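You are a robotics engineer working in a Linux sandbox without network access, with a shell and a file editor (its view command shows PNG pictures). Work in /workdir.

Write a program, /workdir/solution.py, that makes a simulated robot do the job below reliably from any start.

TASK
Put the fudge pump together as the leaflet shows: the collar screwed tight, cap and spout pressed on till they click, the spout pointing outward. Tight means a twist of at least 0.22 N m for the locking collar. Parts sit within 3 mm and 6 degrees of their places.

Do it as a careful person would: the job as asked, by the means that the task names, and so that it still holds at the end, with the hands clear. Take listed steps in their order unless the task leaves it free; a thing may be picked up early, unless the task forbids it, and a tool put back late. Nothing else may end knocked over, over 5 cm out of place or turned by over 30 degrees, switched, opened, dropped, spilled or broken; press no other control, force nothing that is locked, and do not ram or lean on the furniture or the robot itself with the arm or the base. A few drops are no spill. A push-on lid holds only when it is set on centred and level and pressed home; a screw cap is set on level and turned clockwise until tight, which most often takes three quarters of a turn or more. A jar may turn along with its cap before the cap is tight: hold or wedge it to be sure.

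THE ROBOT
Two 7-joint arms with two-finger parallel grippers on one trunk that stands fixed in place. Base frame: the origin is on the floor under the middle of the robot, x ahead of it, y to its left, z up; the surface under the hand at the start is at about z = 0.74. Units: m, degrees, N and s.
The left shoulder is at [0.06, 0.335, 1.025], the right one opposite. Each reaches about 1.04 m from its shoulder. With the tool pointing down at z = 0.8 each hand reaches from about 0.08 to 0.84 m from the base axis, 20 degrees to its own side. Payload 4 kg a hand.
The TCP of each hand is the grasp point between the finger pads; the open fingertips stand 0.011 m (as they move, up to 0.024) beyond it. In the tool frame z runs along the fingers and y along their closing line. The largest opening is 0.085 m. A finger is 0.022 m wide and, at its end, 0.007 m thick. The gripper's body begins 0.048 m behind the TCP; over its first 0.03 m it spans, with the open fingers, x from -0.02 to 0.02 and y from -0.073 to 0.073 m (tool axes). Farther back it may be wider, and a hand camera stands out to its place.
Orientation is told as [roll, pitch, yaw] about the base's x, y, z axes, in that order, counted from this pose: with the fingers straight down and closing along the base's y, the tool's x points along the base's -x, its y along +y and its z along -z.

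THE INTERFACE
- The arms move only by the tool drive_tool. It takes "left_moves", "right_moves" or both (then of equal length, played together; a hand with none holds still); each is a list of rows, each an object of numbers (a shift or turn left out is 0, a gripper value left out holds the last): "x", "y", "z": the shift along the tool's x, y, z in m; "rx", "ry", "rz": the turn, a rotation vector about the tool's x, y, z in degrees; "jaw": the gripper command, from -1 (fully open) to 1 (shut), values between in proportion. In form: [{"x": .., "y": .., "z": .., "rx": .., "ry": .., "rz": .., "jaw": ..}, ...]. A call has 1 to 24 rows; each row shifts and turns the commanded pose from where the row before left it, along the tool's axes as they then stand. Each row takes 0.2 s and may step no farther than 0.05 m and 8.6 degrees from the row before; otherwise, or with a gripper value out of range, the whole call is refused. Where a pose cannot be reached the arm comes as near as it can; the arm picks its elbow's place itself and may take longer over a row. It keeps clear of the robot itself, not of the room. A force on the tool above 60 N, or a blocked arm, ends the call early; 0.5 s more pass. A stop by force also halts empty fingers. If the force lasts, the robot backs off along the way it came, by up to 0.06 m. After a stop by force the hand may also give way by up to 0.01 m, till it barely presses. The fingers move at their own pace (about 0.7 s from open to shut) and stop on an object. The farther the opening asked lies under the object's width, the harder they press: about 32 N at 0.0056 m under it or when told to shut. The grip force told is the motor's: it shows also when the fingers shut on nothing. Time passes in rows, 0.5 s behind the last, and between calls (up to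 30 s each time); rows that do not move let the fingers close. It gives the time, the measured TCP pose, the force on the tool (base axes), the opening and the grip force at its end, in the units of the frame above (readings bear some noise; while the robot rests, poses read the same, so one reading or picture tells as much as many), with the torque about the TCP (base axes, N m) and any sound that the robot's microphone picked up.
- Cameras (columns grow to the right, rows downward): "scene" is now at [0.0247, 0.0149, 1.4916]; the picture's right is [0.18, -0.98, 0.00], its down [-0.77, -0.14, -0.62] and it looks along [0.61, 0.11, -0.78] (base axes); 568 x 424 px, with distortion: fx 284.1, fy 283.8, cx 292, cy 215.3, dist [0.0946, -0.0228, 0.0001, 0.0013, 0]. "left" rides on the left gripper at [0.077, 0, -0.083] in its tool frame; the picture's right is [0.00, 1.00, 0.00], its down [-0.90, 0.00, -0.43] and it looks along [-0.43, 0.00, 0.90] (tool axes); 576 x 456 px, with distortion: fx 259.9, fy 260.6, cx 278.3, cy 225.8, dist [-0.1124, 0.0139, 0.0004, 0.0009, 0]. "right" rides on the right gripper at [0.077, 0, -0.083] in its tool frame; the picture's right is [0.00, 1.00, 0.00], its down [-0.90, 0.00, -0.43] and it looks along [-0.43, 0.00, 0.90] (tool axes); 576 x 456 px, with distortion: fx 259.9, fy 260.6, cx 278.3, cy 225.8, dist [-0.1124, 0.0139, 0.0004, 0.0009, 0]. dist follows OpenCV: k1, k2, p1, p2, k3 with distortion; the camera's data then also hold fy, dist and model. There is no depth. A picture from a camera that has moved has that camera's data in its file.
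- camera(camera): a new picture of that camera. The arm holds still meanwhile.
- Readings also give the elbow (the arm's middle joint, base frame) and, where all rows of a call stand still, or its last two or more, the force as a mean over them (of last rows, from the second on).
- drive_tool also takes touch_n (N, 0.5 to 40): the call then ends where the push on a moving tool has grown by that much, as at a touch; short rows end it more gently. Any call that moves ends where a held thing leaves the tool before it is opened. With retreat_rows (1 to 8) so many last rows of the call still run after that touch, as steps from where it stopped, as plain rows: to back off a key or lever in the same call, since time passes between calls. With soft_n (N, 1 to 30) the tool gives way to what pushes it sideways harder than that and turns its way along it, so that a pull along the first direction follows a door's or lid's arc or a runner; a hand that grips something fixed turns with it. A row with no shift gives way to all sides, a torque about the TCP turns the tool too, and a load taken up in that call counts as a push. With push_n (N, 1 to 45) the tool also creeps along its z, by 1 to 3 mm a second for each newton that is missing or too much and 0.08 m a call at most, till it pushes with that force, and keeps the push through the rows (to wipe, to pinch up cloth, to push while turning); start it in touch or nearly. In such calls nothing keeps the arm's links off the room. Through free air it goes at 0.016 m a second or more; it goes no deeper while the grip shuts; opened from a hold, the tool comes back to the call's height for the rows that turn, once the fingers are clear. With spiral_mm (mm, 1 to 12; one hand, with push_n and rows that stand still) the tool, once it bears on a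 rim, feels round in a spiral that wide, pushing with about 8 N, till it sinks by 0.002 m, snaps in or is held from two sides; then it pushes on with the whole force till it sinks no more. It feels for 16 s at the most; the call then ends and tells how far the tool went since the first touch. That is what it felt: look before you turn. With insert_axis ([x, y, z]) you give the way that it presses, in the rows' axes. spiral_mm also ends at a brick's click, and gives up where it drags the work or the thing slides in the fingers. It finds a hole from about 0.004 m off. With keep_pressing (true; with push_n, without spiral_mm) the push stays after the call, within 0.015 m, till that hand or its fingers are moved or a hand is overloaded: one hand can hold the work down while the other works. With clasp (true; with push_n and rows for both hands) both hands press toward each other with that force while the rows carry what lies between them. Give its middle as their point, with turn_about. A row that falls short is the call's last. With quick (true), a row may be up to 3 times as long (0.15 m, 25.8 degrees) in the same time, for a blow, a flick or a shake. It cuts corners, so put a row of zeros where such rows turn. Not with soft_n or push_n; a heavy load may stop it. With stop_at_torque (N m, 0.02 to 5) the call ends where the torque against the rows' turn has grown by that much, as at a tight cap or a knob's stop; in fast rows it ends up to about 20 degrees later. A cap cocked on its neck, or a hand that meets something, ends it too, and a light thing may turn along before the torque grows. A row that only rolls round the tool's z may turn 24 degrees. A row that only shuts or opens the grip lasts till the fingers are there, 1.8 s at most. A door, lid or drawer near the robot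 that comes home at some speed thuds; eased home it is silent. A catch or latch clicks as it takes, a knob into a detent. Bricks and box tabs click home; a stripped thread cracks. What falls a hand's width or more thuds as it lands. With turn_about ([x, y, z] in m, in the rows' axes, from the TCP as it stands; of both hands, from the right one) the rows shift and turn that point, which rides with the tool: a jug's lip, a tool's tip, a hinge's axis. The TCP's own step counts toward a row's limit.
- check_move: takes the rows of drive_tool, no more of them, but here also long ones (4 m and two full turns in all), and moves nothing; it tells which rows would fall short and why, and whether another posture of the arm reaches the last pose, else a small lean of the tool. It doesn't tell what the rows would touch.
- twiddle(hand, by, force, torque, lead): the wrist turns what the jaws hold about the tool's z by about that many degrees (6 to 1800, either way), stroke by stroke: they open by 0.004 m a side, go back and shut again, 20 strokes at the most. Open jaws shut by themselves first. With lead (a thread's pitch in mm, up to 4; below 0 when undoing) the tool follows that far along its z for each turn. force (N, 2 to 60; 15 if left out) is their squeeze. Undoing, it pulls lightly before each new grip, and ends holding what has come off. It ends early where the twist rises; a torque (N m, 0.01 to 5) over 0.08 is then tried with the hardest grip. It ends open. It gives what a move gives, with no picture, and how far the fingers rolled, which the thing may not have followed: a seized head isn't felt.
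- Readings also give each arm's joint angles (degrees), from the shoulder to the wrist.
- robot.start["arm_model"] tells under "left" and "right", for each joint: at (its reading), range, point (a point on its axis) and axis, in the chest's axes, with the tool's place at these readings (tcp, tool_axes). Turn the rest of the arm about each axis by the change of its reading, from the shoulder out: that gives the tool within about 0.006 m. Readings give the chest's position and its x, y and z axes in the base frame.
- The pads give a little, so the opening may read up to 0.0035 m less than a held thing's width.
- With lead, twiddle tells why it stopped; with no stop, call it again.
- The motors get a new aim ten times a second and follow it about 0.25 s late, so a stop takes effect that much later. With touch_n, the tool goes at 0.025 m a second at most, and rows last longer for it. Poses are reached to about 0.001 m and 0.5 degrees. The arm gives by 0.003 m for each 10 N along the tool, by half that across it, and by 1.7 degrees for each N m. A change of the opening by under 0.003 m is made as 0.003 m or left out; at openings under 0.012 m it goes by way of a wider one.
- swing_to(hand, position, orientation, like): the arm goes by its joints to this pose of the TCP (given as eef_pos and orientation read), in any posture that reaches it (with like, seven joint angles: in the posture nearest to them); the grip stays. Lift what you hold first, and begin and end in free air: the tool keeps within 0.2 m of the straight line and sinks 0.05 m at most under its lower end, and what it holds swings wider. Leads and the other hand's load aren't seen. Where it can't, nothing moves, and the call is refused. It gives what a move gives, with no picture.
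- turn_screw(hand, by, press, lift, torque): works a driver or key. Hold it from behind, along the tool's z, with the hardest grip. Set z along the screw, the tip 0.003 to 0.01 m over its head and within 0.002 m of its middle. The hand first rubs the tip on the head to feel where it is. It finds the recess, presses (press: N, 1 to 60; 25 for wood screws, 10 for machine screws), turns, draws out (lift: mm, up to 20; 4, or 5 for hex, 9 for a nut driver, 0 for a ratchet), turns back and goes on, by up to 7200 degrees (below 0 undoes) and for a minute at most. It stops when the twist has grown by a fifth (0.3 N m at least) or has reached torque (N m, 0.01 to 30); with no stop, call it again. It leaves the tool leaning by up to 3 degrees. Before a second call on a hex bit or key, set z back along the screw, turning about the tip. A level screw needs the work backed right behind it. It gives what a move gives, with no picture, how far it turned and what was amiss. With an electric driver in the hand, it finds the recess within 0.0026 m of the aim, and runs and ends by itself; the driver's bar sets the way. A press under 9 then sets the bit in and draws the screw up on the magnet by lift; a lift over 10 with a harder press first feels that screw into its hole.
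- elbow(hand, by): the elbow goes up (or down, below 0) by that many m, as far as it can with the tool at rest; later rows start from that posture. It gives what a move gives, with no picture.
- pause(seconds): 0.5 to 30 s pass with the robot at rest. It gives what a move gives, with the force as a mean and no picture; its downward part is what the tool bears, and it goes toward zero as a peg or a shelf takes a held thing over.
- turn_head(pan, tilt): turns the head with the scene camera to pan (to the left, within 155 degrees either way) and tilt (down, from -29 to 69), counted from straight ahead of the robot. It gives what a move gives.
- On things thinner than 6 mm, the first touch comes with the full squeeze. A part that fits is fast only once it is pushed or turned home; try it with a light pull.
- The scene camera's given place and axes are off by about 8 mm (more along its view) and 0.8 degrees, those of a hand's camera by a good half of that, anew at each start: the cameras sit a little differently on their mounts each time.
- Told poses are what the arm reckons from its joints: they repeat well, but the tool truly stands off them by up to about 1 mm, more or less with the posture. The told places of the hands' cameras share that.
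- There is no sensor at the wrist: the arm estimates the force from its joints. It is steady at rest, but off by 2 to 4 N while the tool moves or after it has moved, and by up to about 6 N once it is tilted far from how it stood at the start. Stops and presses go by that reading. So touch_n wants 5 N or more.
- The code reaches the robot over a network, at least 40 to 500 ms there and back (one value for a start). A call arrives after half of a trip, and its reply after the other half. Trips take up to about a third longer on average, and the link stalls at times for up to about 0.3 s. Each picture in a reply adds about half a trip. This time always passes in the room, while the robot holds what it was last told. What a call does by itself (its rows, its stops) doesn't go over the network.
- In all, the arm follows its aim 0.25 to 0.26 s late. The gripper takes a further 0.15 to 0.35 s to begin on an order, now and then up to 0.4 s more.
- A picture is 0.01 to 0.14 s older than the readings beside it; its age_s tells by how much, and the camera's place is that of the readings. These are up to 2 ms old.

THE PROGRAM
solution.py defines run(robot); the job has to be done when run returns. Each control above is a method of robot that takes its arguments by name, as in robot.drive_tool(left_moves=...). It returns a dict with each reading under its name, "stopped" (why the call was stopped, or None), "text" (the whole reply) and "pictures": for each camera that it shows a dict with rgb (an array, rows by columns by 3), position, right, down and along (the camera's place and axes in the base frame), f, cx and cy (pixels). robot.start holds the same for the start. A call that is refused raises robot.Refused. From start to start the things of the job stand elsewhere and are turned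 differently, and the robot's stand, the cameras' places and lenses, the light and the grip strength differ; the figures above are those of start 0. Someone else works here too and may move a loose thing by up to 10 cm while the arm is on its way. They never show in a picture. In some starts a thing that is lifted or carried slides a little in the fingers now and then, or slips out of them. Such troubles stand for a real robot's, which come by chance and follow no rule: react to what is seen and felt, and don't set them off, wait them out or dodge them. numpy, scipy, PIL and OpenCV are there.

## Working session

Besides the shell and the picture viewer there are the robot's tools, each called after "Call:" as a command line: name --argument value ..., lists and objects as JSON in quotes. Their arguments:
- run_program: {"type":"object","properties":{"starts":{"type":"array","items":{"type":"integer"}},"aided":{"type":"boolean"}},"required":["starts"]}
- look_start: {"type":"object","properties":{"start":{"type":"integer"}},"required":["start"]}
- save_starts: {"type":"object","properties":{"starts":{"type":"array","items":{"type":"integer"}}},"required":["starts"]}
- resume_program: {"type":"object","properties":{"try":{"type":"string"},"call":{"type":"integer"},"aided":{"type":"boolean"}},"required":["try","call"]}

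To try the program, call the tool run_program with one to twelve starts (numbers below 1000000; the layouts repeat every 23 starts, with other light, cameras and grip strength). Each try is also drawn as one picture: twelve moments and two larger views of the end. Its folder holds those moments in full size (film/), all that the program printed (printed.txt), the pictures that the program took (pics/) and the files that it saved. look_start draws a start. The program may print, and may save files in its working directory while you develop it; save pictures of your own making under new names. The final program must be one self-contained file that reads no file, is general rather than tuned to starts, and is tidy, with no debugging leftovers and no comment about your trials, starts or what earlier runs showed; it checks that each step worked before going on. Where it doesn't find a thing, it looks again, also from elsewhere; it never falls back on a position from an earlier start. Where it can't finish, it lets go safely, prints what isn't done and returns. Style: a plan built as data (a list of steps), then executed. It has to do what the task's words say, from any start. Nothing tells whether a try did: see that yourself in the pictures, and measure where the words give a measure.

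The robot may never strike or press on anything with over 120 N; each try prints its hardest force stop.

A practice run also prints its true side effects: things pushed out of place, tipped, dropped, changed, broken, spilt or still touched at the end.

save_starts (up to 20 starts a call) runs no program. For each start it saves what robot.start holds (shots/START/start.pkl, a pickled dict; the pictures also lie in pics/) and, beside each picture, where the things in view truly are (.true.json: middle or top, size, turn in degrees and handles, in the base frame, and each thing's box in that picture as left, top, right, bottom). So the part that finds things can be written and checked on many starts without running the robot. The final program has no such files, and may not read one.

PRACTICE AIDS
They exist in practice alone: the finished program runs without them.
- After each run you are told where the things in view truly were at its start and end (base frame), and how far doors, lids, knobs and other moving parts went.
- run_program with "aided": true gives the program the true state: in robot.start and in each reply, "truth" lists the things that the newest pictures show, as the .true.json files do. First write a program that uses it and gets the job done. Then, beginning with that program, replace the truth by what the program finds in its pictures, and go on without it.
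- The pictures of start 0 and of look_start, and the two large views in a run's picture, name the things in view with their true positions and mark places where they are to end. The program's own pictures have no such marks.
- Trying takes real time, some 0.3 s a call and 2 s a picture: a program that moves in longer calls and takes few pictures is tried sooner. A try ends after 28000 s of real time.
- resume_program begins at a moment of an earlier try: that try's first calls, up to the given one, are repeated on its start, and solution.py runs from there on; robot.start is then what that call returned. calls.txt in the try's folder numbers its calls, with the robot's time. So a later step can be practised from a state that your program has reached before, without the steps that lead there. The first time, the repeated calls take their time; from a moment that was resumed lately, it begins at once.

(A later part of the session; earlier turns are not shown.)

```bash
cd /workdir && cat src/20_vision.py src/25_search.py
```

```text
# ---------------------------------------------------------------- seeing

MOUNT = frame(np.array([[0, 1, 0], [-0.9032, 0, -0.4293], [-0.4293, 0, 0.9032]]).T, (0.077, 0, -0.083))
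FINGER_EDGES = MM * np.array([
    [7.55, -42.6, 11, -4.62, -42.6, 11], [-11, -42.6, 5.07, -11, -42.6, -25.08],
    [11.58, -42.64, 10.46, 0.35, -42.47, 10.9], [17.32, -33.28, -62.64, 17.35, -38.42, -56.61],
    [12.36, -71.61, -53.29, 12.14, -73.03, -44.11], [10.51, -7.97, -48.69, 10.71, -2.62, -50.2],
    [7.08, -55.78, -22.16, 6.87, -55.89, -10.24], [7.54, -67.7, -34.19, 7.46, -62.29, -32.24],
    [-11.23, -61.23, -42.13, -11.84, -60.15, -53.25]]).reshape(-1, 2, 3)


def blurred(image, sigma):
    return cv2.GaussianBlur(image, (0, 0), sigma)


def grown(mask, by):
    return cv2.dilate(mask.astype(np.uint8), cv2.getStructuringElement(cv2.MORPH_ELLIPSE, (2 * by + 1,) * 2)) > 0


def sampled(image, pixels):
    """Bilinear samples of an image at complex pixel places (a two-dimensional array)."""
    return cv2.remap(image, pixels.real.astype("f"), pixels.imag.astype("f"), cv2.INTER_LINEAR)


class Lens:
    """Projection from a camera's frame to pixels, as complex numbers: column + row * j."""

    def __init__(self, picture):
        self.focus = (picture["f"], picture.get("fy", picture["f"]))
        self.centre = complex(picture["cx"], picture["cy"])
        self.distortion = [float(k) for k in picture.get("dist", [0] * 5)]

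    def pixels(self, points):
        k1, k2, p1, p2, k3 = self.distortion
        depth = np.maximum(points[..., 2], 0.005)
        x, y = np.clip(points[..., 0] / depth, -3, 3), np.clip(points[..., 1] / depth, -3, 3)
        r2 = x * x + y * y
        scale = 1 + r2 * (k1 + r2 * (k2 + r2 * k3)) + 2 * (p1 * y + p2 * x)
        return self.focus[0] * (x * scale + p2 * r2) + 1j * self.focus[1] * (y * scale + p1 * r2) + self.centre

    def edges(self, points, tangents):
        """Pixels of edge samples, and the edges' unit normals there."""
        pixels = self.pixels(points)
        along = self.pixels(points + 1e-4 * tangents) - pixels
        return pixels, -1j * along / (np.abs(along) + 1e-12)

    def slopes(self, points, normals, pivot):
        """How far edge samples move along their normals as the thing shifts and turns about pivot."""
        pixels = self.pixels(points)
        slope = np.stack([((self.pixels(points + 1e-5 * axis) - pixels) / (normals + 1e-12)).real / 1e-5
                          for axis in (X, Y, Z)], 1)
        return slope, np.cross(points - pivot, slope)


def calibrated_mount(pictures):
    """The camera's pose in the tool frame, from the outline of the open fingers in its pictures."""
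    lens = Lens(pictures[0])
    grey = np.median([picture["rgb"].mean(2) for picture in pictures], 0).astype("f")
    ends = np.r_[FINGER_EDGES, FINGER_EDGES[:, ::-1] * (1, -1, 1)]
    points = np.linspace(ends[:, 0], ends[:, 1], 10, axis=1).reshape(-1, 3)
    tangents = np.repeat(unit(ends[:, 1] - ends[:, 0]), 10, 0)
    offsets = np.array(list(product(range(-12, 13), range(-12, 13), range(-15, 16, 3)))) * MM
    pixels, normals = lens.edges(carry(inverse(MOUNT), points) + offsets[:, None], tangents @ MOUNT[:3, :3])
    soft = blurred(np.log(grey + 10), 2)
    contrast = np.tanh(sampled(soft, pixels + 4 * normals) - sampled(soft, pixels - 4 * normals)).mean(1)
    seen, grey = shift(offsets[np.argmax(contrast)]) @ inverse(MOUNT), blurred(grey, 0.7)
    drift = np.zeros(6)
    for reach in (8, 6, 4, 3, 2.5, 2.5):
        local = carry(seen, points)
        pixels, normals = lens.edges(local, tangents @ seen[:3, :3].T)
        steps = np.arange(-reach, reach + 0.1, 0.25)
        rise = np.subtract(*[sampled(grey, pixels[:, None] + normals[:, None] * (steps + d)) for d in (0.75, -0.75)])
        peak, top = rise.argmax(1), rise.max(1)
        mass = np.maximum(rise - 0.6 * top[:, None], 0) * (np.abs(steps - steps[peak, None]) < 1.6)
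        good = (top > 12) & (np.abs(steps[peak]) < reach) & (pixels.real > 3) & (pixels.imag < len(grey) - 4)
        step = robust_step(np.hstack(lens.slopes(local, normals, np.zeros(3))), mass @ steps / (mass.sum(1) + 1e-9),
                           good / 0.4 ** 2, reach / 8, np.repeat([0.006, 0.006], 3), drift)
        seen, drift = frame(turn(step[3:], np.degrees(1)), step[:3]) @ seen, drift + step
    return inverse(seen)


def robust_step(slopes, misses, weights, scale, sigmas, drift):
    """The pose change that best closes the misses, with outliers played down and a prior on the total drift."""
    step, prior = np.zeros(6), np.diag(1 / np.square(sigmas))
    for slack in (4, 2, 1, 1, 1):
        weighted = slopes.T * (weights / (1 + ((misses - slopes @ step) / (scale * slack)) ** 2))
        step = np.linalg.solve(weighted @ slopes + prior, weighted @ misses - prior @ drift)
    return step


class View:
    """One picture of a hand camera, with its place and its edge maps."""

    def __init__(self, picture, tool, mount, opening):
        self.lens, self.tool, self.pose = Lens(picture), tool, tool @ mount
        image = blurred(picture["rgb"].astype("f"), 0.7)
        self.dx, self.dy = (cv2.Sobel(image, -1, *order, scale=1 / 8) for order in ((1, 0), (0, 1)))
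        xx, yy, xy = (blurred((a * b).mean(2), 0.7) for a, b in ((self.dx,) * 2, (self.dy,) * 2, (self.dx, self.dy)))
        self.faint = max(3.0, 2.5 * float(np.sqrt(np.median(xx + yy))))
        self.grain = np.dstack([xx - yy, 2 * xy]) / (xx + yy + self.faint ** 2)[..., None]
        red, green, blue = np.moveaxis(image, 2, 0)
        self.green = green
        teal = (red < 0.7 * green) & (blue > 0.7 * green)
        yellow = (blue < 0.5 * green) & (red > 0.9 * green) & (red > 70)
        self.colours = {"teal": teal, "yellow": yellow, "plain": ~teal & ~yellow,
                        "dark": ~grown(image.max(2) > 95, 2)}
        self.gates = {colour: grown(mask, 5 if colour == "dark" else 2) for colour, mask in self.colours.items()}
        self.hand = self.covered([carry(tool, piece) for piece in hand_pieces(opening)], 4)
        self.hand[[0, 1, -2, -1]] = self.hand[:, [0, 1, -2, -1]] = True
        self.free, self.maps = ~self.hand, {}

    def covered(self, hulls, margin):
        mask = np.zeros(self.dx.shape[:2], np.uint8)
        for hull in hulls:
            local = carry(inverse(self.pose), hull)
            pixels = self.lens.pixels(local[3 * local[:, 2] > np.abs(local[:, :2]).max(1)])
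            if len(pixels) > 2:
                cv2.fillConvexPoly(mask, cv2.convexHull(np.int32(np.round(np.c_[pixels.real, pixels.imag]))), 1)
        return grown(mask, margin)

    def exclude(self, things):
        """From now on, pay no heed to what these things cover."""
        hulls = [carry(thing.pose, hull) for thing in things for hull in thing.shape.hulls()]
        self.free, self.maps = ~self.hand & ~self.covered(hulls, 2), {}
        return self

    def at(self, image, pixels):
        rows, columns = image.shape[:2]
        return image[np.clip(pixels.imag + 0.5, 0, rows - 1).astype(int),
                     np.clip(pixels.real + 0.5, 0, columns - 1).astype(int)]

    def shows(self, points):
        """The share of the points that the picture has a free view of."""
        local = carry(inverse(self.pose), points)
        return float(np.mean(self.at(self.free, self.lens.pixels(local)) & (local[:, 2] > 0.05)))

    def sparkle(self):
        """How strongly edges of all directions meet at each pixel, as they do on small shiny things."""
        dx, dy = (d[..., 1] / (self.green + 20) * (self.free & self.colours["plain"]) for d in (self.dx, self.dy))
        xx, yy, xy = (blurred(a * b, 3) for a, b in ((dx, dx), (dy, dy), (dx, dy)))
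        least = np.maximum(xx + yy - np.hypot(xx - yy, 2 * xy), 0)
        return least / (least + 0.04 ** 2)

    def evidence(self, colour, blur):
        """Per pixel: edge direction (two channels), presence of such a thing, and whether the pixel counts."""
        if colour not in self.maps:
            presence = self.sparkle() if colour == "plain" else self.colours[colour] & self.free
            self.maps = {colour: np.dstack([self.grain * (self.gates[colour] & self.free)[..., None], presence])}
        if blur not in self.maps:
            soft = blurred(self.maps[colour], blur) * self.free[..., None]
            self.maps = {colour: self.maps[colour], blur: np.dstack([soft, self.free])}
        return self.maps[blur]

    def probe(self, shape, pose, reach):
        """Slopes, misses and weights of a shape's edges against the nearest edges in the picture."""
        relative = inverse(self.pose) @ pose
        points, tangents = shape.outline(inverse(relative)[:3, 3])
        points = carry(relative, points)
        pixels, normals = self.lens.edges(points, tangents @ relative[:3, :3].T)
        free = self.at(self.free, pixels)
        if not free.any():
            return np.zeros((0, 3)), np.zeros((0, 3)), np.zeros(0), np.zeros(0)
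        points, pixels, normals = points[free], pixels[free], normals[free]
        steps = np.arange(-reach - 0.5, reach + 0.6, 0.5)
        line = pixels[:, None] + normals[:, None] * steps
        slant = (sampled(self.dx, line) + 1j * sampled(self.dy, line)) * np.conj(normals)[:, None, None]
        across, along = np.sqrt((slant.real ** 2).mean(2)), np.sqrt((slant.imag ** 2).mean(2))
        before, here, after = across[:, :-2], across[:, 1:-1], across[:, 2:]
        usable = self.at(self.free & self.gates[shape.colour], line[:, 1:-1])
        peaks = (here > before) & (here >= after) & (here > 1.5 * along[:, 1:-1]) & usable
        best = np.argmax(peaks * np.sqrt(here) * np.exp(-(steps[1:-1] / reach) ** 2), 1)
        before, here, after, found = (a[np.arange(len(best)), best] for a in (before, here, after, peaks))
        misses = steps[1:-1][best] + 0.25 * np.clip((after - before) / (2 * here - before - after + 1e-6), -1, 1)
        slopes = self.lens.slopes(points, normals, np.zeros(3))[0] @ self.pose[:3, :3].T
        return slopes, carry(self.pose, points), misses, found * here ** 2 / (here ** 2 + self.faint ** 2)


def likeness(shape, poses, views, blur, count=128):
    """How well a shape's outline matches the pictures, for many poses at once: 0 by chance, 1 at best."""
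    total, seen = np.zeros(len(poses)), np.zeros(len(poses))
    middles = carry(poses, shape.edges[:, :3].mean(0, keepdims=True))[:, 0]
    for view in views:
        evidence = view.evidence(shape.colour, blur)
        centre = view.lens.pixels(carry(inverse(view.pose), middles))
        inside = np.flatnonzero((np.abs(centre.real - view.lens.centre.real) < 380)
                                & (np.abs(centre.imag - view.lens.centre.imag) < 320))
        for chunk in np.array_split(inside, len(inside) // 2000 + 1) if len(inside) else ():
            relative = (inverse(view.pose) @ poses[chunk]).astype("f")
            samples = shape.sketch(-(relative[:, None, :3, 3] @ relative[:, :3, :3])[:, 0], count)
            points = carry(relative, samples[..., :3])
            tangents = samples[..., 3:] @ np.swapaxes(relative[:, :3, :3], 1, 2)
            u, v = (tangents[..., k] * points[..., 2] - points[..., k] * tangents[..., 2] for k in (0, 1))
            found = sampled(evidence, view.lens.pixels(points))
            match = (found[..., 0] * (v * v - u * u) - found[..., 1] * 2 * u * v) / (u * u + v * v + 1e-12)
            total[chunk] += (match + shape.sparkle * found[..., 2]).mean(1)
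            seen[chunk] += found[..., 3].mean(1)
    return total / (seen + 0.25 * len(views) ** 0.5)


def refined(shape, pose, views, sigmas, pivot, axes=np.eye(3)):
    """The pose that lays a shape's edges on those in the pictures; sigmas (mm, degrees) say how far it may go."""
    sigmas, drift = np.r_[np.multiply(sigmas[:3], MM), np.radians(sigmas[3:])], np.zeros(6)
    axes = np.kron(np.eye(2), axes)
    for reach in (4, 3, 2, 2, 1.5):
        slopes, points, misses, weights = map(np.concatenate, zip(*[view.probe(shape, pose, reach) for view in views]))
        slopes = np.c_[slopes, np.cross(points - carry(pose, pivot[None]), slopes)] @ axes
        step = robust_step(slopes, misses, weights / 2, reach / 3, sigmas, drift)
        pose, drift = nudged(pose, axes @ step, pivot), drift + step
    return pose


# ---------------------------------------------------------------- finding things

@dataclass(frozen=True)
class Handle:
    """A round stretch along a part's z by which it can be held; in mm and degrees."""
    width: float
    span: tuple              # its lower and upper end
    lows: tuple              # heights to try for the pads' lowest corner
    lean: float              # the lean of the hand that suits best
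    x: float = 0
    bearings: tuple = ()     # none: from any side

    @property
    def middle(self):
        return np.array([self.x, 0, np.mean(self.span)]) * MM


@dataclass(eq=False)
class Thing:
    """A thing on the table: how to search for it, how to hold it, and where it was last seen."""
    name: str
    shape: Shape
    anchor: tuple            # its most telling point, in mm
    tilts: tuple = ()        # how it may lie besides upright, as turns about its x
    rolls: int = 1           # headings to try about its own z
    grid: float = 3.0        # search step in mm
    facing: float = 180      # how far its x may point from straight ahead
    sure: float = 0.22       # the likeness from which it counts as seen
    handles: tuple = ()
    round: bool = True       # turning it about its z changes nothing that matters
    flips: bool = False      # either end may be up
    pose: np.ndarray = None

    @property
    def pivot(self):
        return np.multiply(self.anchor, MM)

    @property
    def place(self):
        return carry(self.pose, self.pivot[None])[0]

    def rests(self):
        """Poses in which it may rest with its anchor over the origin."""
        rolled = turn(Z, np.arange(self.rolls) * 360 / self.rolls)
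        rotations = list(rolled)
        for angle in self.tilts:
            if 0 < angle < 20:
                rotations += [turn(turn(Z, way) @ X, angle) @ roll for way in range(0, 360, 60) for roll in rolled]
            else:
                ways = max(self.rolls, int(np.ptp(self.shape.skin()[:, 2]) / MM / 3) + 4)
                rotations += list(turn(Z, np.arange(ways) * 360 / ways) @ turn(X, angle))
        rotations = np.array([rotation for rotation in rotations if abs(heading(rotation[:, 0])) <= self.facing])
        places = -rotations @ self.pivot
        places[:, 2] = -(rotations @ self.shape.skin().T)[:, 2].min(1)
        return frame(rotations, places)


def presence(thing, points, views):
    """How much the pictures hint at such a thing around points, in the fainter views that show them."""
    levels = np.full((len(views), len(points)), np.nan)
    for level, view in zip(levels, views):
        pixels = view.lens.pixels(carry(inverse(view.pose), points))
        found = view.at(view.evidence(thing.shape.colour, thing.grid ** 2 / 2), pixels)
        level[:] = np.where(found[:, 3] > 0, found[:, 2], np.nan)
    levels, counts = np.sort(levels, 0), np.isfinite(levels).sum(0)
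    return np.where(counts >= min(2, len(views)), levels[np.maximum(counts - 1, 0) // 3, np.arange(len(points))], 0)


def distinct(poses, scores, pivot, count, apart):
    """The best poses, no two of them alike."""
    order = np.argsort(-scores)[:4000]
    marks = carry(poses[order], np.array([pivot, pivot + 0.02 * Z])).reshape(len(order), -1)
    chosen, left = [], np.ones(len(order), bool)
    while left.any() and len(chosen) < count:
        chosen.append(np.argmax(left))
        left &= np.linalg.norm(marks - marks[chosen[-1]], axis=1) > apart
    return poses[order[chosen]]


def climbed(shape, poses, views, sigmas, blurs, pivot, axes=np.eye(3)):
    """Each pose moved uphill in likeness by ever finer random steps, and its likeness there."""
    random, sigmas = np.random.default_rng(0), np.r_[np.multiply(sigmas[:3], MM), np.radians(sigmas[3:])]
    for scale, blur in zip(np.geomspace(1, 0.15, len(blurs)), blurs):
        steps = random.normal(size=(40, 6)) * sigmas * scale @ np.kron(np.eye(2), axes.T)
        steps = np.r_[steps, -steps]
        scores = likeness(shape, nudged(poses[:, None], steps, pivot).reshape(-1, 4, 4), views, blur, 64)
        poses = nudged(poses, steps[np.argsort(-scores.reshape(len(poses), -1), 1)[:, :8]].mean(1), pivot)
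    return poses, likeness(shape, poses, views, blurs[-1])


def searched(thing, views, area, floor):
    """The likeliest pose of a thing resting in the area (low and high corner), and its likeness."""
    places = np.stack(np.meshgrid(*[np.arange(a, b, thing.grid * MM) for a, b in zip(*area)]), -1).reshape(-1, 2)
    places, rests = np.c_[places, floor(places)], thing.rests()
    heights = carry(rests, thing.pivot[None])[:, 0, 2].round(2)
    poses = []
    for height in np.unique(heights):
        hints, these = presence(thing, places + height * Z, views), rests[heights == height]
        seeds = np.argsort(-hints)[:min(6000, 120000 // len(these))]
        poses += list((shift(places[seeds[hints[seeds] > 0.01]])[:, None] @ these).reshape(-1, 4, 4))
    if not poses:
        return None, 0.0
    shape, pivot, poses, blur = thing.shape, thing.pivot, np.array(poses), 0.7 * thing.grid
    poses = distinct(poses, likeness(shape, poses, views, blur, 32), pivot, 12, 3 * thing.grid * MM)
    swing = min(2 * np.degrees(thing.grid * MM / np.linalg.norm(shape.skin() - pivot, axis=1).max()), 12)
    step, tipping, blurs = 0.8 * thing.grid, swing * bool(thing.tilts), np.repeat([blur, blur, 1.4, 1.0], 3)
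    flat, flat_scores = climbed(shape, poses, views, (step, step, 0, 0, 0, swing), blurs, pivot)
    free, free_scores = climbed(shape, poses, views, (step, step, step, tipping, tipping, swing), blurs, pivot)
    lowest = carry(free, shape.skin())[..., 2].min(1)
    afloat = np.maximum(TABLE - 2 * MM - lowest, 0) + np.maximum(lowest - TABLE - 2 * BOARD, 0)
    scores = np.r_[flat_scores * np.where(tilt(flat).round() % 90 == 0, 1.1, 1), free_scores - 20 * afloat]
    return np.r_[flat, free][np.argmax(scores)], scores.max()


def unspun(old, new, pivot):
    """The pose nearest to the old one that has the new one's axis and place."""
    rotation = aligned(old[:3, 2], new[:3, 2]) @ old[:3, :3]
    return frame(rotation, carry(new, pivot[None])[0] - rotation @ pivot)


class Scene:
    """What stands where."""
    AREA = np.array([(0.33, -0.55), (0.92, 0.62)])

    def __init__(self, things):
        self.named = {thing.name: thing for thing in things}
        self.pump = self.named["body"]
        self.things = list(things)

    def known(self, skip=()):
        return [thing for thing in self.things if thing.pose is not None and thing not in skip]

    def floor(self, places):
        """Height of the table or board at places."""
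        heights = np.full(len(places), TABLE)
        for board in self.known():
            if board.shape.colour == "teal":
                inside = carry(inverse(board.pose), np.c_[places, np.full(len(places), TABLE + BOARD / 2)])
                heights[board.shape.distance(inside) < 0] = TABLE + BOARD
        return heights

    def clearance(self, spheres, skip=()):
        """The least gap between each set of spheres and the table, the trunk or a thing; exact up to 30 mm."""
        centres, radii = spheres.reshape(-1, 4)[:, :3], spheres.reshape(-1, 4)[:, 3]
        gaps = np.minimum(centres[:, 2] - TABLE, np.hypot(centres[:, 0], centres[:, 1]) - 0.16) - radii
        for thing in self.known(skip):
            skin, near = carry(thing.pose, thing.shape.skin()), np.arange(len(gaps))
            for k in (2, 1, 0):
                beyond = np.abs(centres[near, k] - (skin[:, k].min() + skin[:, k].max()) / 2) - np.ptp(skin[:, k]) / 2
                near = near[beyond < radii[near] + 0.03]
            distances = thing.shape.distance(carry(inverse(thing.pose), centres[near]))
            gaps[near] = np.minimum(gaps[near], distances - radii[near])
        return gaps.reshape(spheres.shape[:-1]).min(-1)

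    def only(self, thing, views):
        """The views, with all other things but the boards masked."""
        others = [other for other in self.known([thing]) if other.shape.colour != "teal"]
        return [view.exclude(others) for view in views]

    def find(self, thing, views, within=None):
        """Searches the table, or so far around the thing's last place; tells whether it was found."""
        area = self.AREA if within is None else thing.place[:2] + np.outer((-1, 1), (within, within))
        pose, score = searched(thing, self.only(thing, views), area, self.floor)
        if score < thing.sure:
            return False
        thing.pose = pose
        self.refit(thing, views)
        return True

    def refit(self, thing, views):
        """Corrects a thing's pose by a few millimetres at most."""
        flat = tilt(thing.pose) < 0.3
        sigmas = (2, 2, 0.3, 0.01, 0.01, 2) if flat else (2, 2, 1.5, 3, 3, 3)
        thing.pose = refined(thing.shape, thing.pose, self.only(thing, views), sigmas, thing.pivot)

    def gone(self, thing, views):
        """Whether the views show the thing's place, and not the thing."""
        views = [view for view in self.only(thing, views) if view.shows(carry(thing.pose, thing.shape.skin())) > 0.7]
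        return bool(views) and likeness(thing.shape, thing.pose[None], views, 2.5)[0] < 0.4 * thing.sure

    def update(self, views, skip=()):
        """Follows whatever has been moved; gives those things."""
        moved = [thing for thing in self.known(skip) if self.gone(thing, views)]
        for thing in moved:
            self.find(thing, views, 0.13)
        return moved
```

```bash
cd /workdir && cat src/30_arm.py src/40_planning.py
```

```text
# ---------------------------------------------------------------- the arms

class Setback(Exception):
    """Something did not go as it should; the step may be tried again."""


def backed(tool, by):
    return tool @ shift(-by * Z)


def raised(pose, by):
    return shift(by * Z) @ pose


def row(by, twist):
    return dict(zip(("x", "y", "z", "rx", "ry", "rz"), map(float, (*by, *twist))))


class Arm:
    """One arm: its readings, its kinematics and its plain motions."""
    DOWN = np.diag([-1.0, 1, -1])
    SWIVELS = (0, 35, -35)
    MARGINS = np.array([10, 6, 10, 5, 10, 3, 10])

    def __init__(self, robot, side):
        self.robot, self.side, self.reply = robot, side, robot.start
        model = robot.start["arm_model"][side]
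        chest = frame(np.array(robot.start["chest axes"]).T, robot.start["chest position"])
        self.at = np.array(model["at"])
        self.low, self.high = np.array(model["range"]).T + np.outer((1, -1), self.MARGINS)
        self.low[5] = 5
        self.points, self.axes = carry(chest, np.array(model["point"])), unit(model["axis"] @ chest[:3, :3].T)
        self.tool = chest @ frame(np.array(model["tool_axes"]).T, model["tcp"])
        self.shoulder = self.points[1]
        self.mount, self.parked, self.sounds = MOUNT, False, ""
        self.load = self.handle = self.held = None

    def read(self, name):
        return np.array(self.reply[f"{self.side}_{name}"], float)

    @property
    def pose(self):
        axes = Rotation.from_euler("xyz", self.read("orientation"), degrees=True).as_matrix() @ self.DOWN
        return frame(axes, self.read("eef_pos"))

    @property
    def joints(self):
        return self.read("joint angles")

    @property
    def opening(self):
        return float(self.read("gripper_width"))

    def forward(self, joints):
        """Tool poses, joint places and joint axes for rows of joint angles."""
        rotation, offset = np.tile(np.eye(3), (len(joints), 1, 1)), np.zeros((len(joints), 3))
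        points, axes = [], []
        for point, axis, angle in zip(self.points, self.axes, (joints - self.at).T):
            points.append(rotation @ point + offset)
            axes.append(rotation @ axis)
            rotation = rotation @ turn(axis, angle)
            offset = points[-1] - rotation @ point
        return frame(rotation, offset) @ self.tool, np.stack(points, 1), np.stack(axes, 1)

    def solve(self, tools, swivel):
        """Elbow-up joint angles for tool poses at a given roll of the upper arm, and how awkward they are."""
        joints = np.tile([0.0, 45, swivel, 65, 0, 65, 0], (len(tools), 1))
        joints[:, 0] = heading(tools[:, :3, 3] - 0.31 * tools[:, :3, 2] - self.shoulder) * self.axes[0, 2]
        busy, reached = np.arange(len(tools)), np.zeros(len(tools), bool)
        for _ in range(25):
            now, points, axes = self.forward(joints[busy])
            twist = Rotation.from_matrix(tools[busy, :3, :3] @ np.swapaxes(now[:, :3, :3], 1, 2)).as_rotvec()
            error = np.c_[tools[busy, :3, 3] - now[:, :3, 3], 0.25 * twist]
            slopes = np.concatenate([np.cross(axes, now[:, None, :3, 3] - points), 0.25 * axes], 2)
            slopes[:, 2] = 0
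            step = np.linalg.solve(slopes @ np.swapaxes(slopes, 1, 2) + 2e-4 * np.eye(7), slopes @ error[..., None])
            step = np.degrees(step[..., 0] / np.maximum(np.abs(step).max(1), 1))
            joints[busy] = wrapped(joints[busy] + step)
            joints[:, 1::2] = np.clip(joints[:, 1::2], self.low[1::2], self.high[1::2])
            reached[busy] = np.linalg.norm(error, axis=1) < 0.3 * MM
            busy = busy[~reached[busy]]
            if not len(busy):
                break
        room = np.minimum(joints - self.low, self.high - joints)
        cost = (np.maximum(1 - room / 22, 0) ** 2).sum(1) * 2 + abs(swivel) / 100
        return joints, np.where(reached & (room >= 0).all(1), cost, np.inf)

    def forearm(self, joints):
        """Spheres (centre and radius) that cover the forearm."""
        points = self.forward(joints)[1]
        centres = np.linspace(points[:, 3], points[:, 5], 5, axis=1)
        return np.concatenate([centres, np.full(centres.shape[:2] + (1,), 0.06)], 2)

    def bulk(self):
        """Spheres that cover the hand and what it holds, in the tool frame."""
        spheres = hand_spheres(self.opening)
        if self.load:
            skin = carry(self.held, self.load.shape.skin())
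            spheres = np.r_[spheres, np.c_[skin, np.full(len(skin), 2 * MM)]]
        return spheres

    def call(self, control, **arguments):
        """Runs a control; gives the reason why it stopped early, if it did."""
        try:
            self.reply = getattr(self.robot, control)(**arguments)
        except self.robot.Refused as refusal:
            raise Setback(f"{control} was refused: {refusal}")
        self.sounds += str(self.reply.get("heard") or "")
        return self.reply["stopped"]

    def rest(self):
        self.call("pause", seconds=0.5)

    def drive(self, rows, **options):
        self.parked = False
        for first in range(0, len(rows), 24):
            stop = self.call("drive_tool", **{f"{self.side}_moves": rows[first:first + 24]}, **options)
            if stop:
                return stop

    def glide(self, goal, step=0.02, **options):
        """A straight move to a tool pose, then a rest."""
        change = inverse(self.pose) @ goal
        twist = Rotation.from_matrix(change[:3, :3]).as_rotvec(degrees=True)
        count = int(max(np.linalg.norm(change[:3, 3]) / step, np.linalg.norm(twist) / 6)) + 1
        shifts = change[:3, 3] / count @ turn(twist, np.arange(count) / count)
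        stop = self.drive([row(by, twist / count) for by in shifts], **options)
        self.rest()
        return stop

    def miss(self, goal):
        return float(np.linalg.norm(self.pose[:3, 3] - goal[:3, 3]))

    def reach(self, goal, within=0.6 * MM, **options):
        """A straight move through free air, corrected by the readings."""
        for _ in range(4):
            if self.glide(goal, **options):
                raise Setback("the hand was stopped on its way")
            if self.miss(goal) < within:
                return
        if self.miss(goal) > within + 3 * MM:
            raise Setback("the arm fell short")

    def swing(self, joints, goal=None):
        """A move by the joints, in legs short enough to stay near the straight line."""
        self.parked = False
        legs = int(np.abs(joints - self.joints)[:6].max() / 45) + 1
        way = np.linspace(self.joints, joints, legs + 1)[1:]
        tools = self.forward(way)[0]
        tools[-1] = tools[-1] if goal is None else goal
        for like, tool in zip(way, tools):
            angles = Rotation.from_matrix(tool[:3, :3] @ self.DOWN).as_euler("xyz", degrees=True)
            if self.call("swing_to", hand=self.side, position=tool[:3, 3].tolist(), orientation=angles.tolist(),
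                         like=like.tolist()):
                raise Setback("the arm was stopped on its way")

    def jaw(self, opening):
        self.drive([{"jaw": float(np.clip(1 - 2 * opening / OPEN, -1, 1))}])
        self.rest()

    def picture(self):
        self.rest()
        return self.robot.camera(camera=self.side)["pictures"][self.side]

    def look(self):
        return View(self.picture(), self.pose, self.mount, self.opening)

    def upthrust(self):
        return self.read("contact_force")[2]

    def orbit(self, centre, angle, step=5.0, **options):
        """Turns the tool about the vertical through a point, then rests."""
        count = int(abs(angle) / step) + 1
        change = inverse(self.pose) @ shift(centre) @ spin(angle / count) @ shift(-centre) @ self.pose
        twist = Rotation.from_matrix(change[:3, :3]).as_rotvec(degrees=True)
        stop = self.drive([row(change[:3, 3], twist)] * count, **options)
        self.rest()
        return stop

    def feel(self):
        """Feels round for a hole under what the hand holds, and lets it sink."""
        self.drive([{}, {}], push_n=8, spiral_mm=3, insert_axis=(-self.pose[2, :3]).tolist())
        self.rest()

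    def ease(self, idle):
        """Rises till the hand bears no more than it did in free air."""
        for _ in range(6):
            excess = self.upthrust() - idle
            if excess < 3:
                break
            self.glide(raised(self.pose, min(excess / 2.5, 8) * MM))
# ---------------------------------------------------------------- choosing poses and ways

SLACK = 12 * MM       # how much wider than a handle the fingers open
STANDOFF = 45 * MM    # where the last look before a grasp is taken
CRUISE = 0.88         # nothing that stands loose on the table is this high
LEANS = (0, 12, 24, 35, 45, 60, 75, 82, 90, -15, -30, -45, -60)


@dataclass
class Choice:
    """One way to do something with an arm."""
    cost: float = np.inf
    arm: Arm = None
    swivel: float = 0
    tool: np.ndarray = None
    index: int = 0


def cheapest(choices):
    return min(choices, key=lambda choice: choice.cost, default=Choice())


def holds(handle):
    """Tool poses that hold a handle from bearing 0, with their costs."""
    tip, axis = fingertip(handle.width * MM), np.outer(np.linspace(*handle.span, 16), Z) * MM
    forms = list(product(LEANS, handle.lows, (0, 4, -3)))
    lean, low, back = np.array(forms, float).T
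    height = low + 11 * (np.abs(np.cos(np.radians(lean))) + np.abs(np.sin(np.radians(lean))))
    tools = backed(frame(leaning(0, lean), np.c_[-back, 0 * back, height] * MM), tip - 11 * MM)
    x, _, z = np.moveaxis(carry(inverse(tools), axis), 2, 0)
    purchase = np.clip(np.min([11 * MM - np.abs(x), tip - z, z - tip + 37 * MM], 0), 0, 5 * MM).sum(1)
    purchase /= purchase.max()
    costs = np.abs(lean - handle.lean) / 12 + np.abs(back) / 5 + 3 * (1 - purchase)
    return tools[purchase > 0.3], costs[purchase > 0.3]


def stood_back(tools):
    """Poses from which the camera sees what lies under the held part."""
    return shift(-0.045 * (tools[..., :3, 0] + tools[..., :3, 2]) * (1, 1, 0)) @ tools


class Planner:
    def __init__(self, scene, arms):
        self.scene, self.arms = scene, arms
        self.random, self.whim = np.random.default_rng(0), 0.0

    def crowding(self, tools, opening, skip=()):
        """The cost of coming to tool poses with the fingers so far open: infinite if the hand would touch."""
        hand = hand_spheres(opening)
        costs = np.where(self.scene.clearance(placed(tools, hand), skip) >= 0, 0, np.inf)
        free = tools[costs == 0]
        way = np.array([backed(free, 0.008), backed(free, 0.02), backed(free, STANDOFF)])
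        astray = shift(3 * MM * np.array([X, -X, Y, -Y]))[:, None] @ free
        gaps = self.scene.clearance(placed(np.r_[way, astray], hand), skip) if len(free) else np.zeros((7, 0))
        costs[costs == 0] = np.where(gaps[:3].min(0) >= 0, np.maximum(-gaps[3:].min(0), 0) / MM * 1.5, np.inf)
        return costs + self.whim * self.random.random(len(tools))

    def options(self, arm, stations, costs, skip=()):
        """For each tool pose of the first station, the arm's best way through all stations."""
        usable = np.flatnonzero(np.isfinite(costs))
        totals = np.full((len(arm.SWIVELS), len(costs)), np.inf)
        for total, swivel in zip(totals, arm.SWIVELS if len(usable) else ()):
            joints, awkward = map(np.array, zip(*[arm.solve(station[usable], swivel) for station in stations]))
            smooth = np.abs(np.diff(joints, axis=0)).max(axis=(0, 2), initial=0) < 90
            clear = self.scene.clearance(arm.forearm(joints[0]), skip) > 10 * MM
            total[usable] = np.where(smooth & clear, costs[usable] + awkward.max(0), np.inf)
        return [Choice(totals[:, k].min(), arm, arm.SWIVELS[totals[:, k].argmin()], stations[0][k], k)
                for k in usable if np.isfinite(totals[:, k].min())]

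    def placing(self, arm, part, handle, held, goal):
        """The best of a goal's poses for a part that sits so in the hand."""
        tools = goal.poses @ inverse(held)
        costs = goal.costs + self.crowding(tools, handle.width * MM + SLACK, [part])
        over = raised(tools, goal.rise)
        return cheapest(self.options(arm, [backed(tools, STANDOFF), tools, over, stood_back(over)], costs, [part]))

    def picking(self, part, goal):
        """The best grasp from which the part can be brought to the goal, with its handle and pose for the part."""
        poses = [part.pose]
        if part.flips and tilt(part.pose) > 45:
            poses.append(part.pose @ frame(turn(X, 180), part.shape.skin()[:, 2].max() * Z))
        grasps = []
        for pose, handle in product(poses, part.handles):
            forms, costs = holds(handle)
            bearings = np.array(handle.bearings or heading(pose[2, :3]) + np.arange(0, 360, 15))
            tools = (pose @ shift(handle.x * MM * X) @ spin(bearings) @ forms[:, None]).reshape(-1, 4, 4)
            steep = np.flatnonzero(tools[:, 2, 2] < -0.55)
            tools, kinds = tools[steep], steep // len(bearings) if part.round else steep
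            costs = costs[steep // len(bearings)] + self.crowding(tools, handle.width * MM + SLACK)
            for arm in self.arms:
                grasps += [(choice, handle, pose, (arm, handle, kinds[choice.index]))
                           for choice in self.options(arm, [tools, backed(tools, STANDOFF)], costs)]
        best, least, tried = None, np.inf, set()
        for choice, handle, pose, kind in sorted(grasps, key=lambda grasp: grasp[0].cost):
            if choice.cost >= least or len(tried) > 150:
                break
            if kind not in tried:
                tried.add(kind)
                total = choice.cost + self.placing(choice.arm, part, handle, inverse(choice.tool) @ pose, goal).cost
                if total < least:
                    best, least = (choice, handle, pose), total
        return best

    def viewpoints(self, point, target, count=3):
        """Places well apart from which one hand's camera sees a point."""
        arm = min(self.arms, key=lambda arm: np.linalg.norm(arm.shoulder - point) + 0.04 * arm.parked)
        bearing = heading(point - arm.shoulder)
        lean, ahead, aside, height = np.array(list(product((15, 35), (-0.13, -0.06, 0, 0.04), (-0.07, 0, 0.07),
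                                                           (0.995, 1.03, 1.07, 1.11)))).T
        eyes = np.c_[ahead, aside, height] @ turn(Z, bearing).T + point * (1, 1, 0)
        tools = frame(leaning(bearing, lean), eyes) @ shift(-MOUNT[:3, 3])
        sight = carry(inverse(tools @ MOUNT), point[None])[:, 0]
        rays = np.linspace(point + 0.02 * unit(eyes - point), eyes, 30, axis=1)
        blocked = self.scene.clearance(np.dstack([rays, np.full(rays.shape[:2], 0.008)]), [target]) < 0
        costs = 15 * (height - 0.995) + (lean - 15) / 30 + 3 * blocked + self.whim * self.random.random(len(tools))
        costs[(sight[:, 1] / sight[:, 2] < -0.1) | (sight[:, 1] / sight[:, 2] > 0.6)] += 4
        costs[self.scene.clearance(placed(tools, hand_spheres(OPEN))) < 0.02] = np.inf
        choices, chosen = self.options(arm, [tools], costs), []
        while choices and len(chosen) < count:
            chosen.append(min(choices, key=lambda choice: choice.cost + sum(
                40 * max(0.13 - np.linalg.norm(eyes[choice.index] - eyes[other.index]), 0) for other in chosen)))
        return chosen

    def gaps(self, arm, way):
        """Clearance and lowest point of the arm and its load at rows of joint angles."""
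        hand = placed(arm.forward(way)[0], arm.bulk())
        return (self.scene.clearance(np.concatenate([hand, arm.forearm(way)], 1), [arm.load]),
                (hand[..., 2] - hand[..., 3]).min(1))

    def route(self, arm, goal, swivel):
        """Joint angles to pass on the way to a tool pose: up, across, and down."""
        joints, cost = arm.solve(goal[None], swivel)
        if not np.isfinite(cost[0]):
            raise Setback("that place is out of reach")
        ends, tools = np.array([arm.joints, joints[0]]), np.array([arm.pose, goal])
        end_gaps, lowest = self.gaps(arm, ends)
        best, most = None, 0
        for level, pull in sorted(product(CRUISE + np.arange(0, 0.17, 0.03), (0, 0.06, 0.12, 0.2)), key=sum):
            moves = np.outer(np.maximum(level - lowest, 0), Z) + pull * unit((arm.shoulder - tools[:, :3, 3]) * (1, 1, 0))
            vias = np.array([arm.solve(via[None], end[2])[0][0] for via, end in zip(shift(moves) @ tools, ends)])
            vias = np.clip(ends + wrapped(vias - ends), arm.low, arm.high)
            across = np.linspace(*vias, int(np.abs(vias[1] - vias[0]).max() / 4) + 3)
            gaps, heights = self.gaps(arm, np.r_[np.linspace(ends, vias, 10).reshape(-1, 7), across])
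            safe = min((gaps[:20].reshape(-1, 2) - np.minimum(end_gaps - 2 * MM, 5 * MM)).min() * 8 + 5 * MM,
                       gaps[20:].min(), heights[20:].min() - CRUISE + 0.03)
            if safe > most:
                best, most = [*vias, ends[1]], safe
            if safe >= 0.018:
                break
        if best is None:
            raise Setback("there is no free way")
        return best
```

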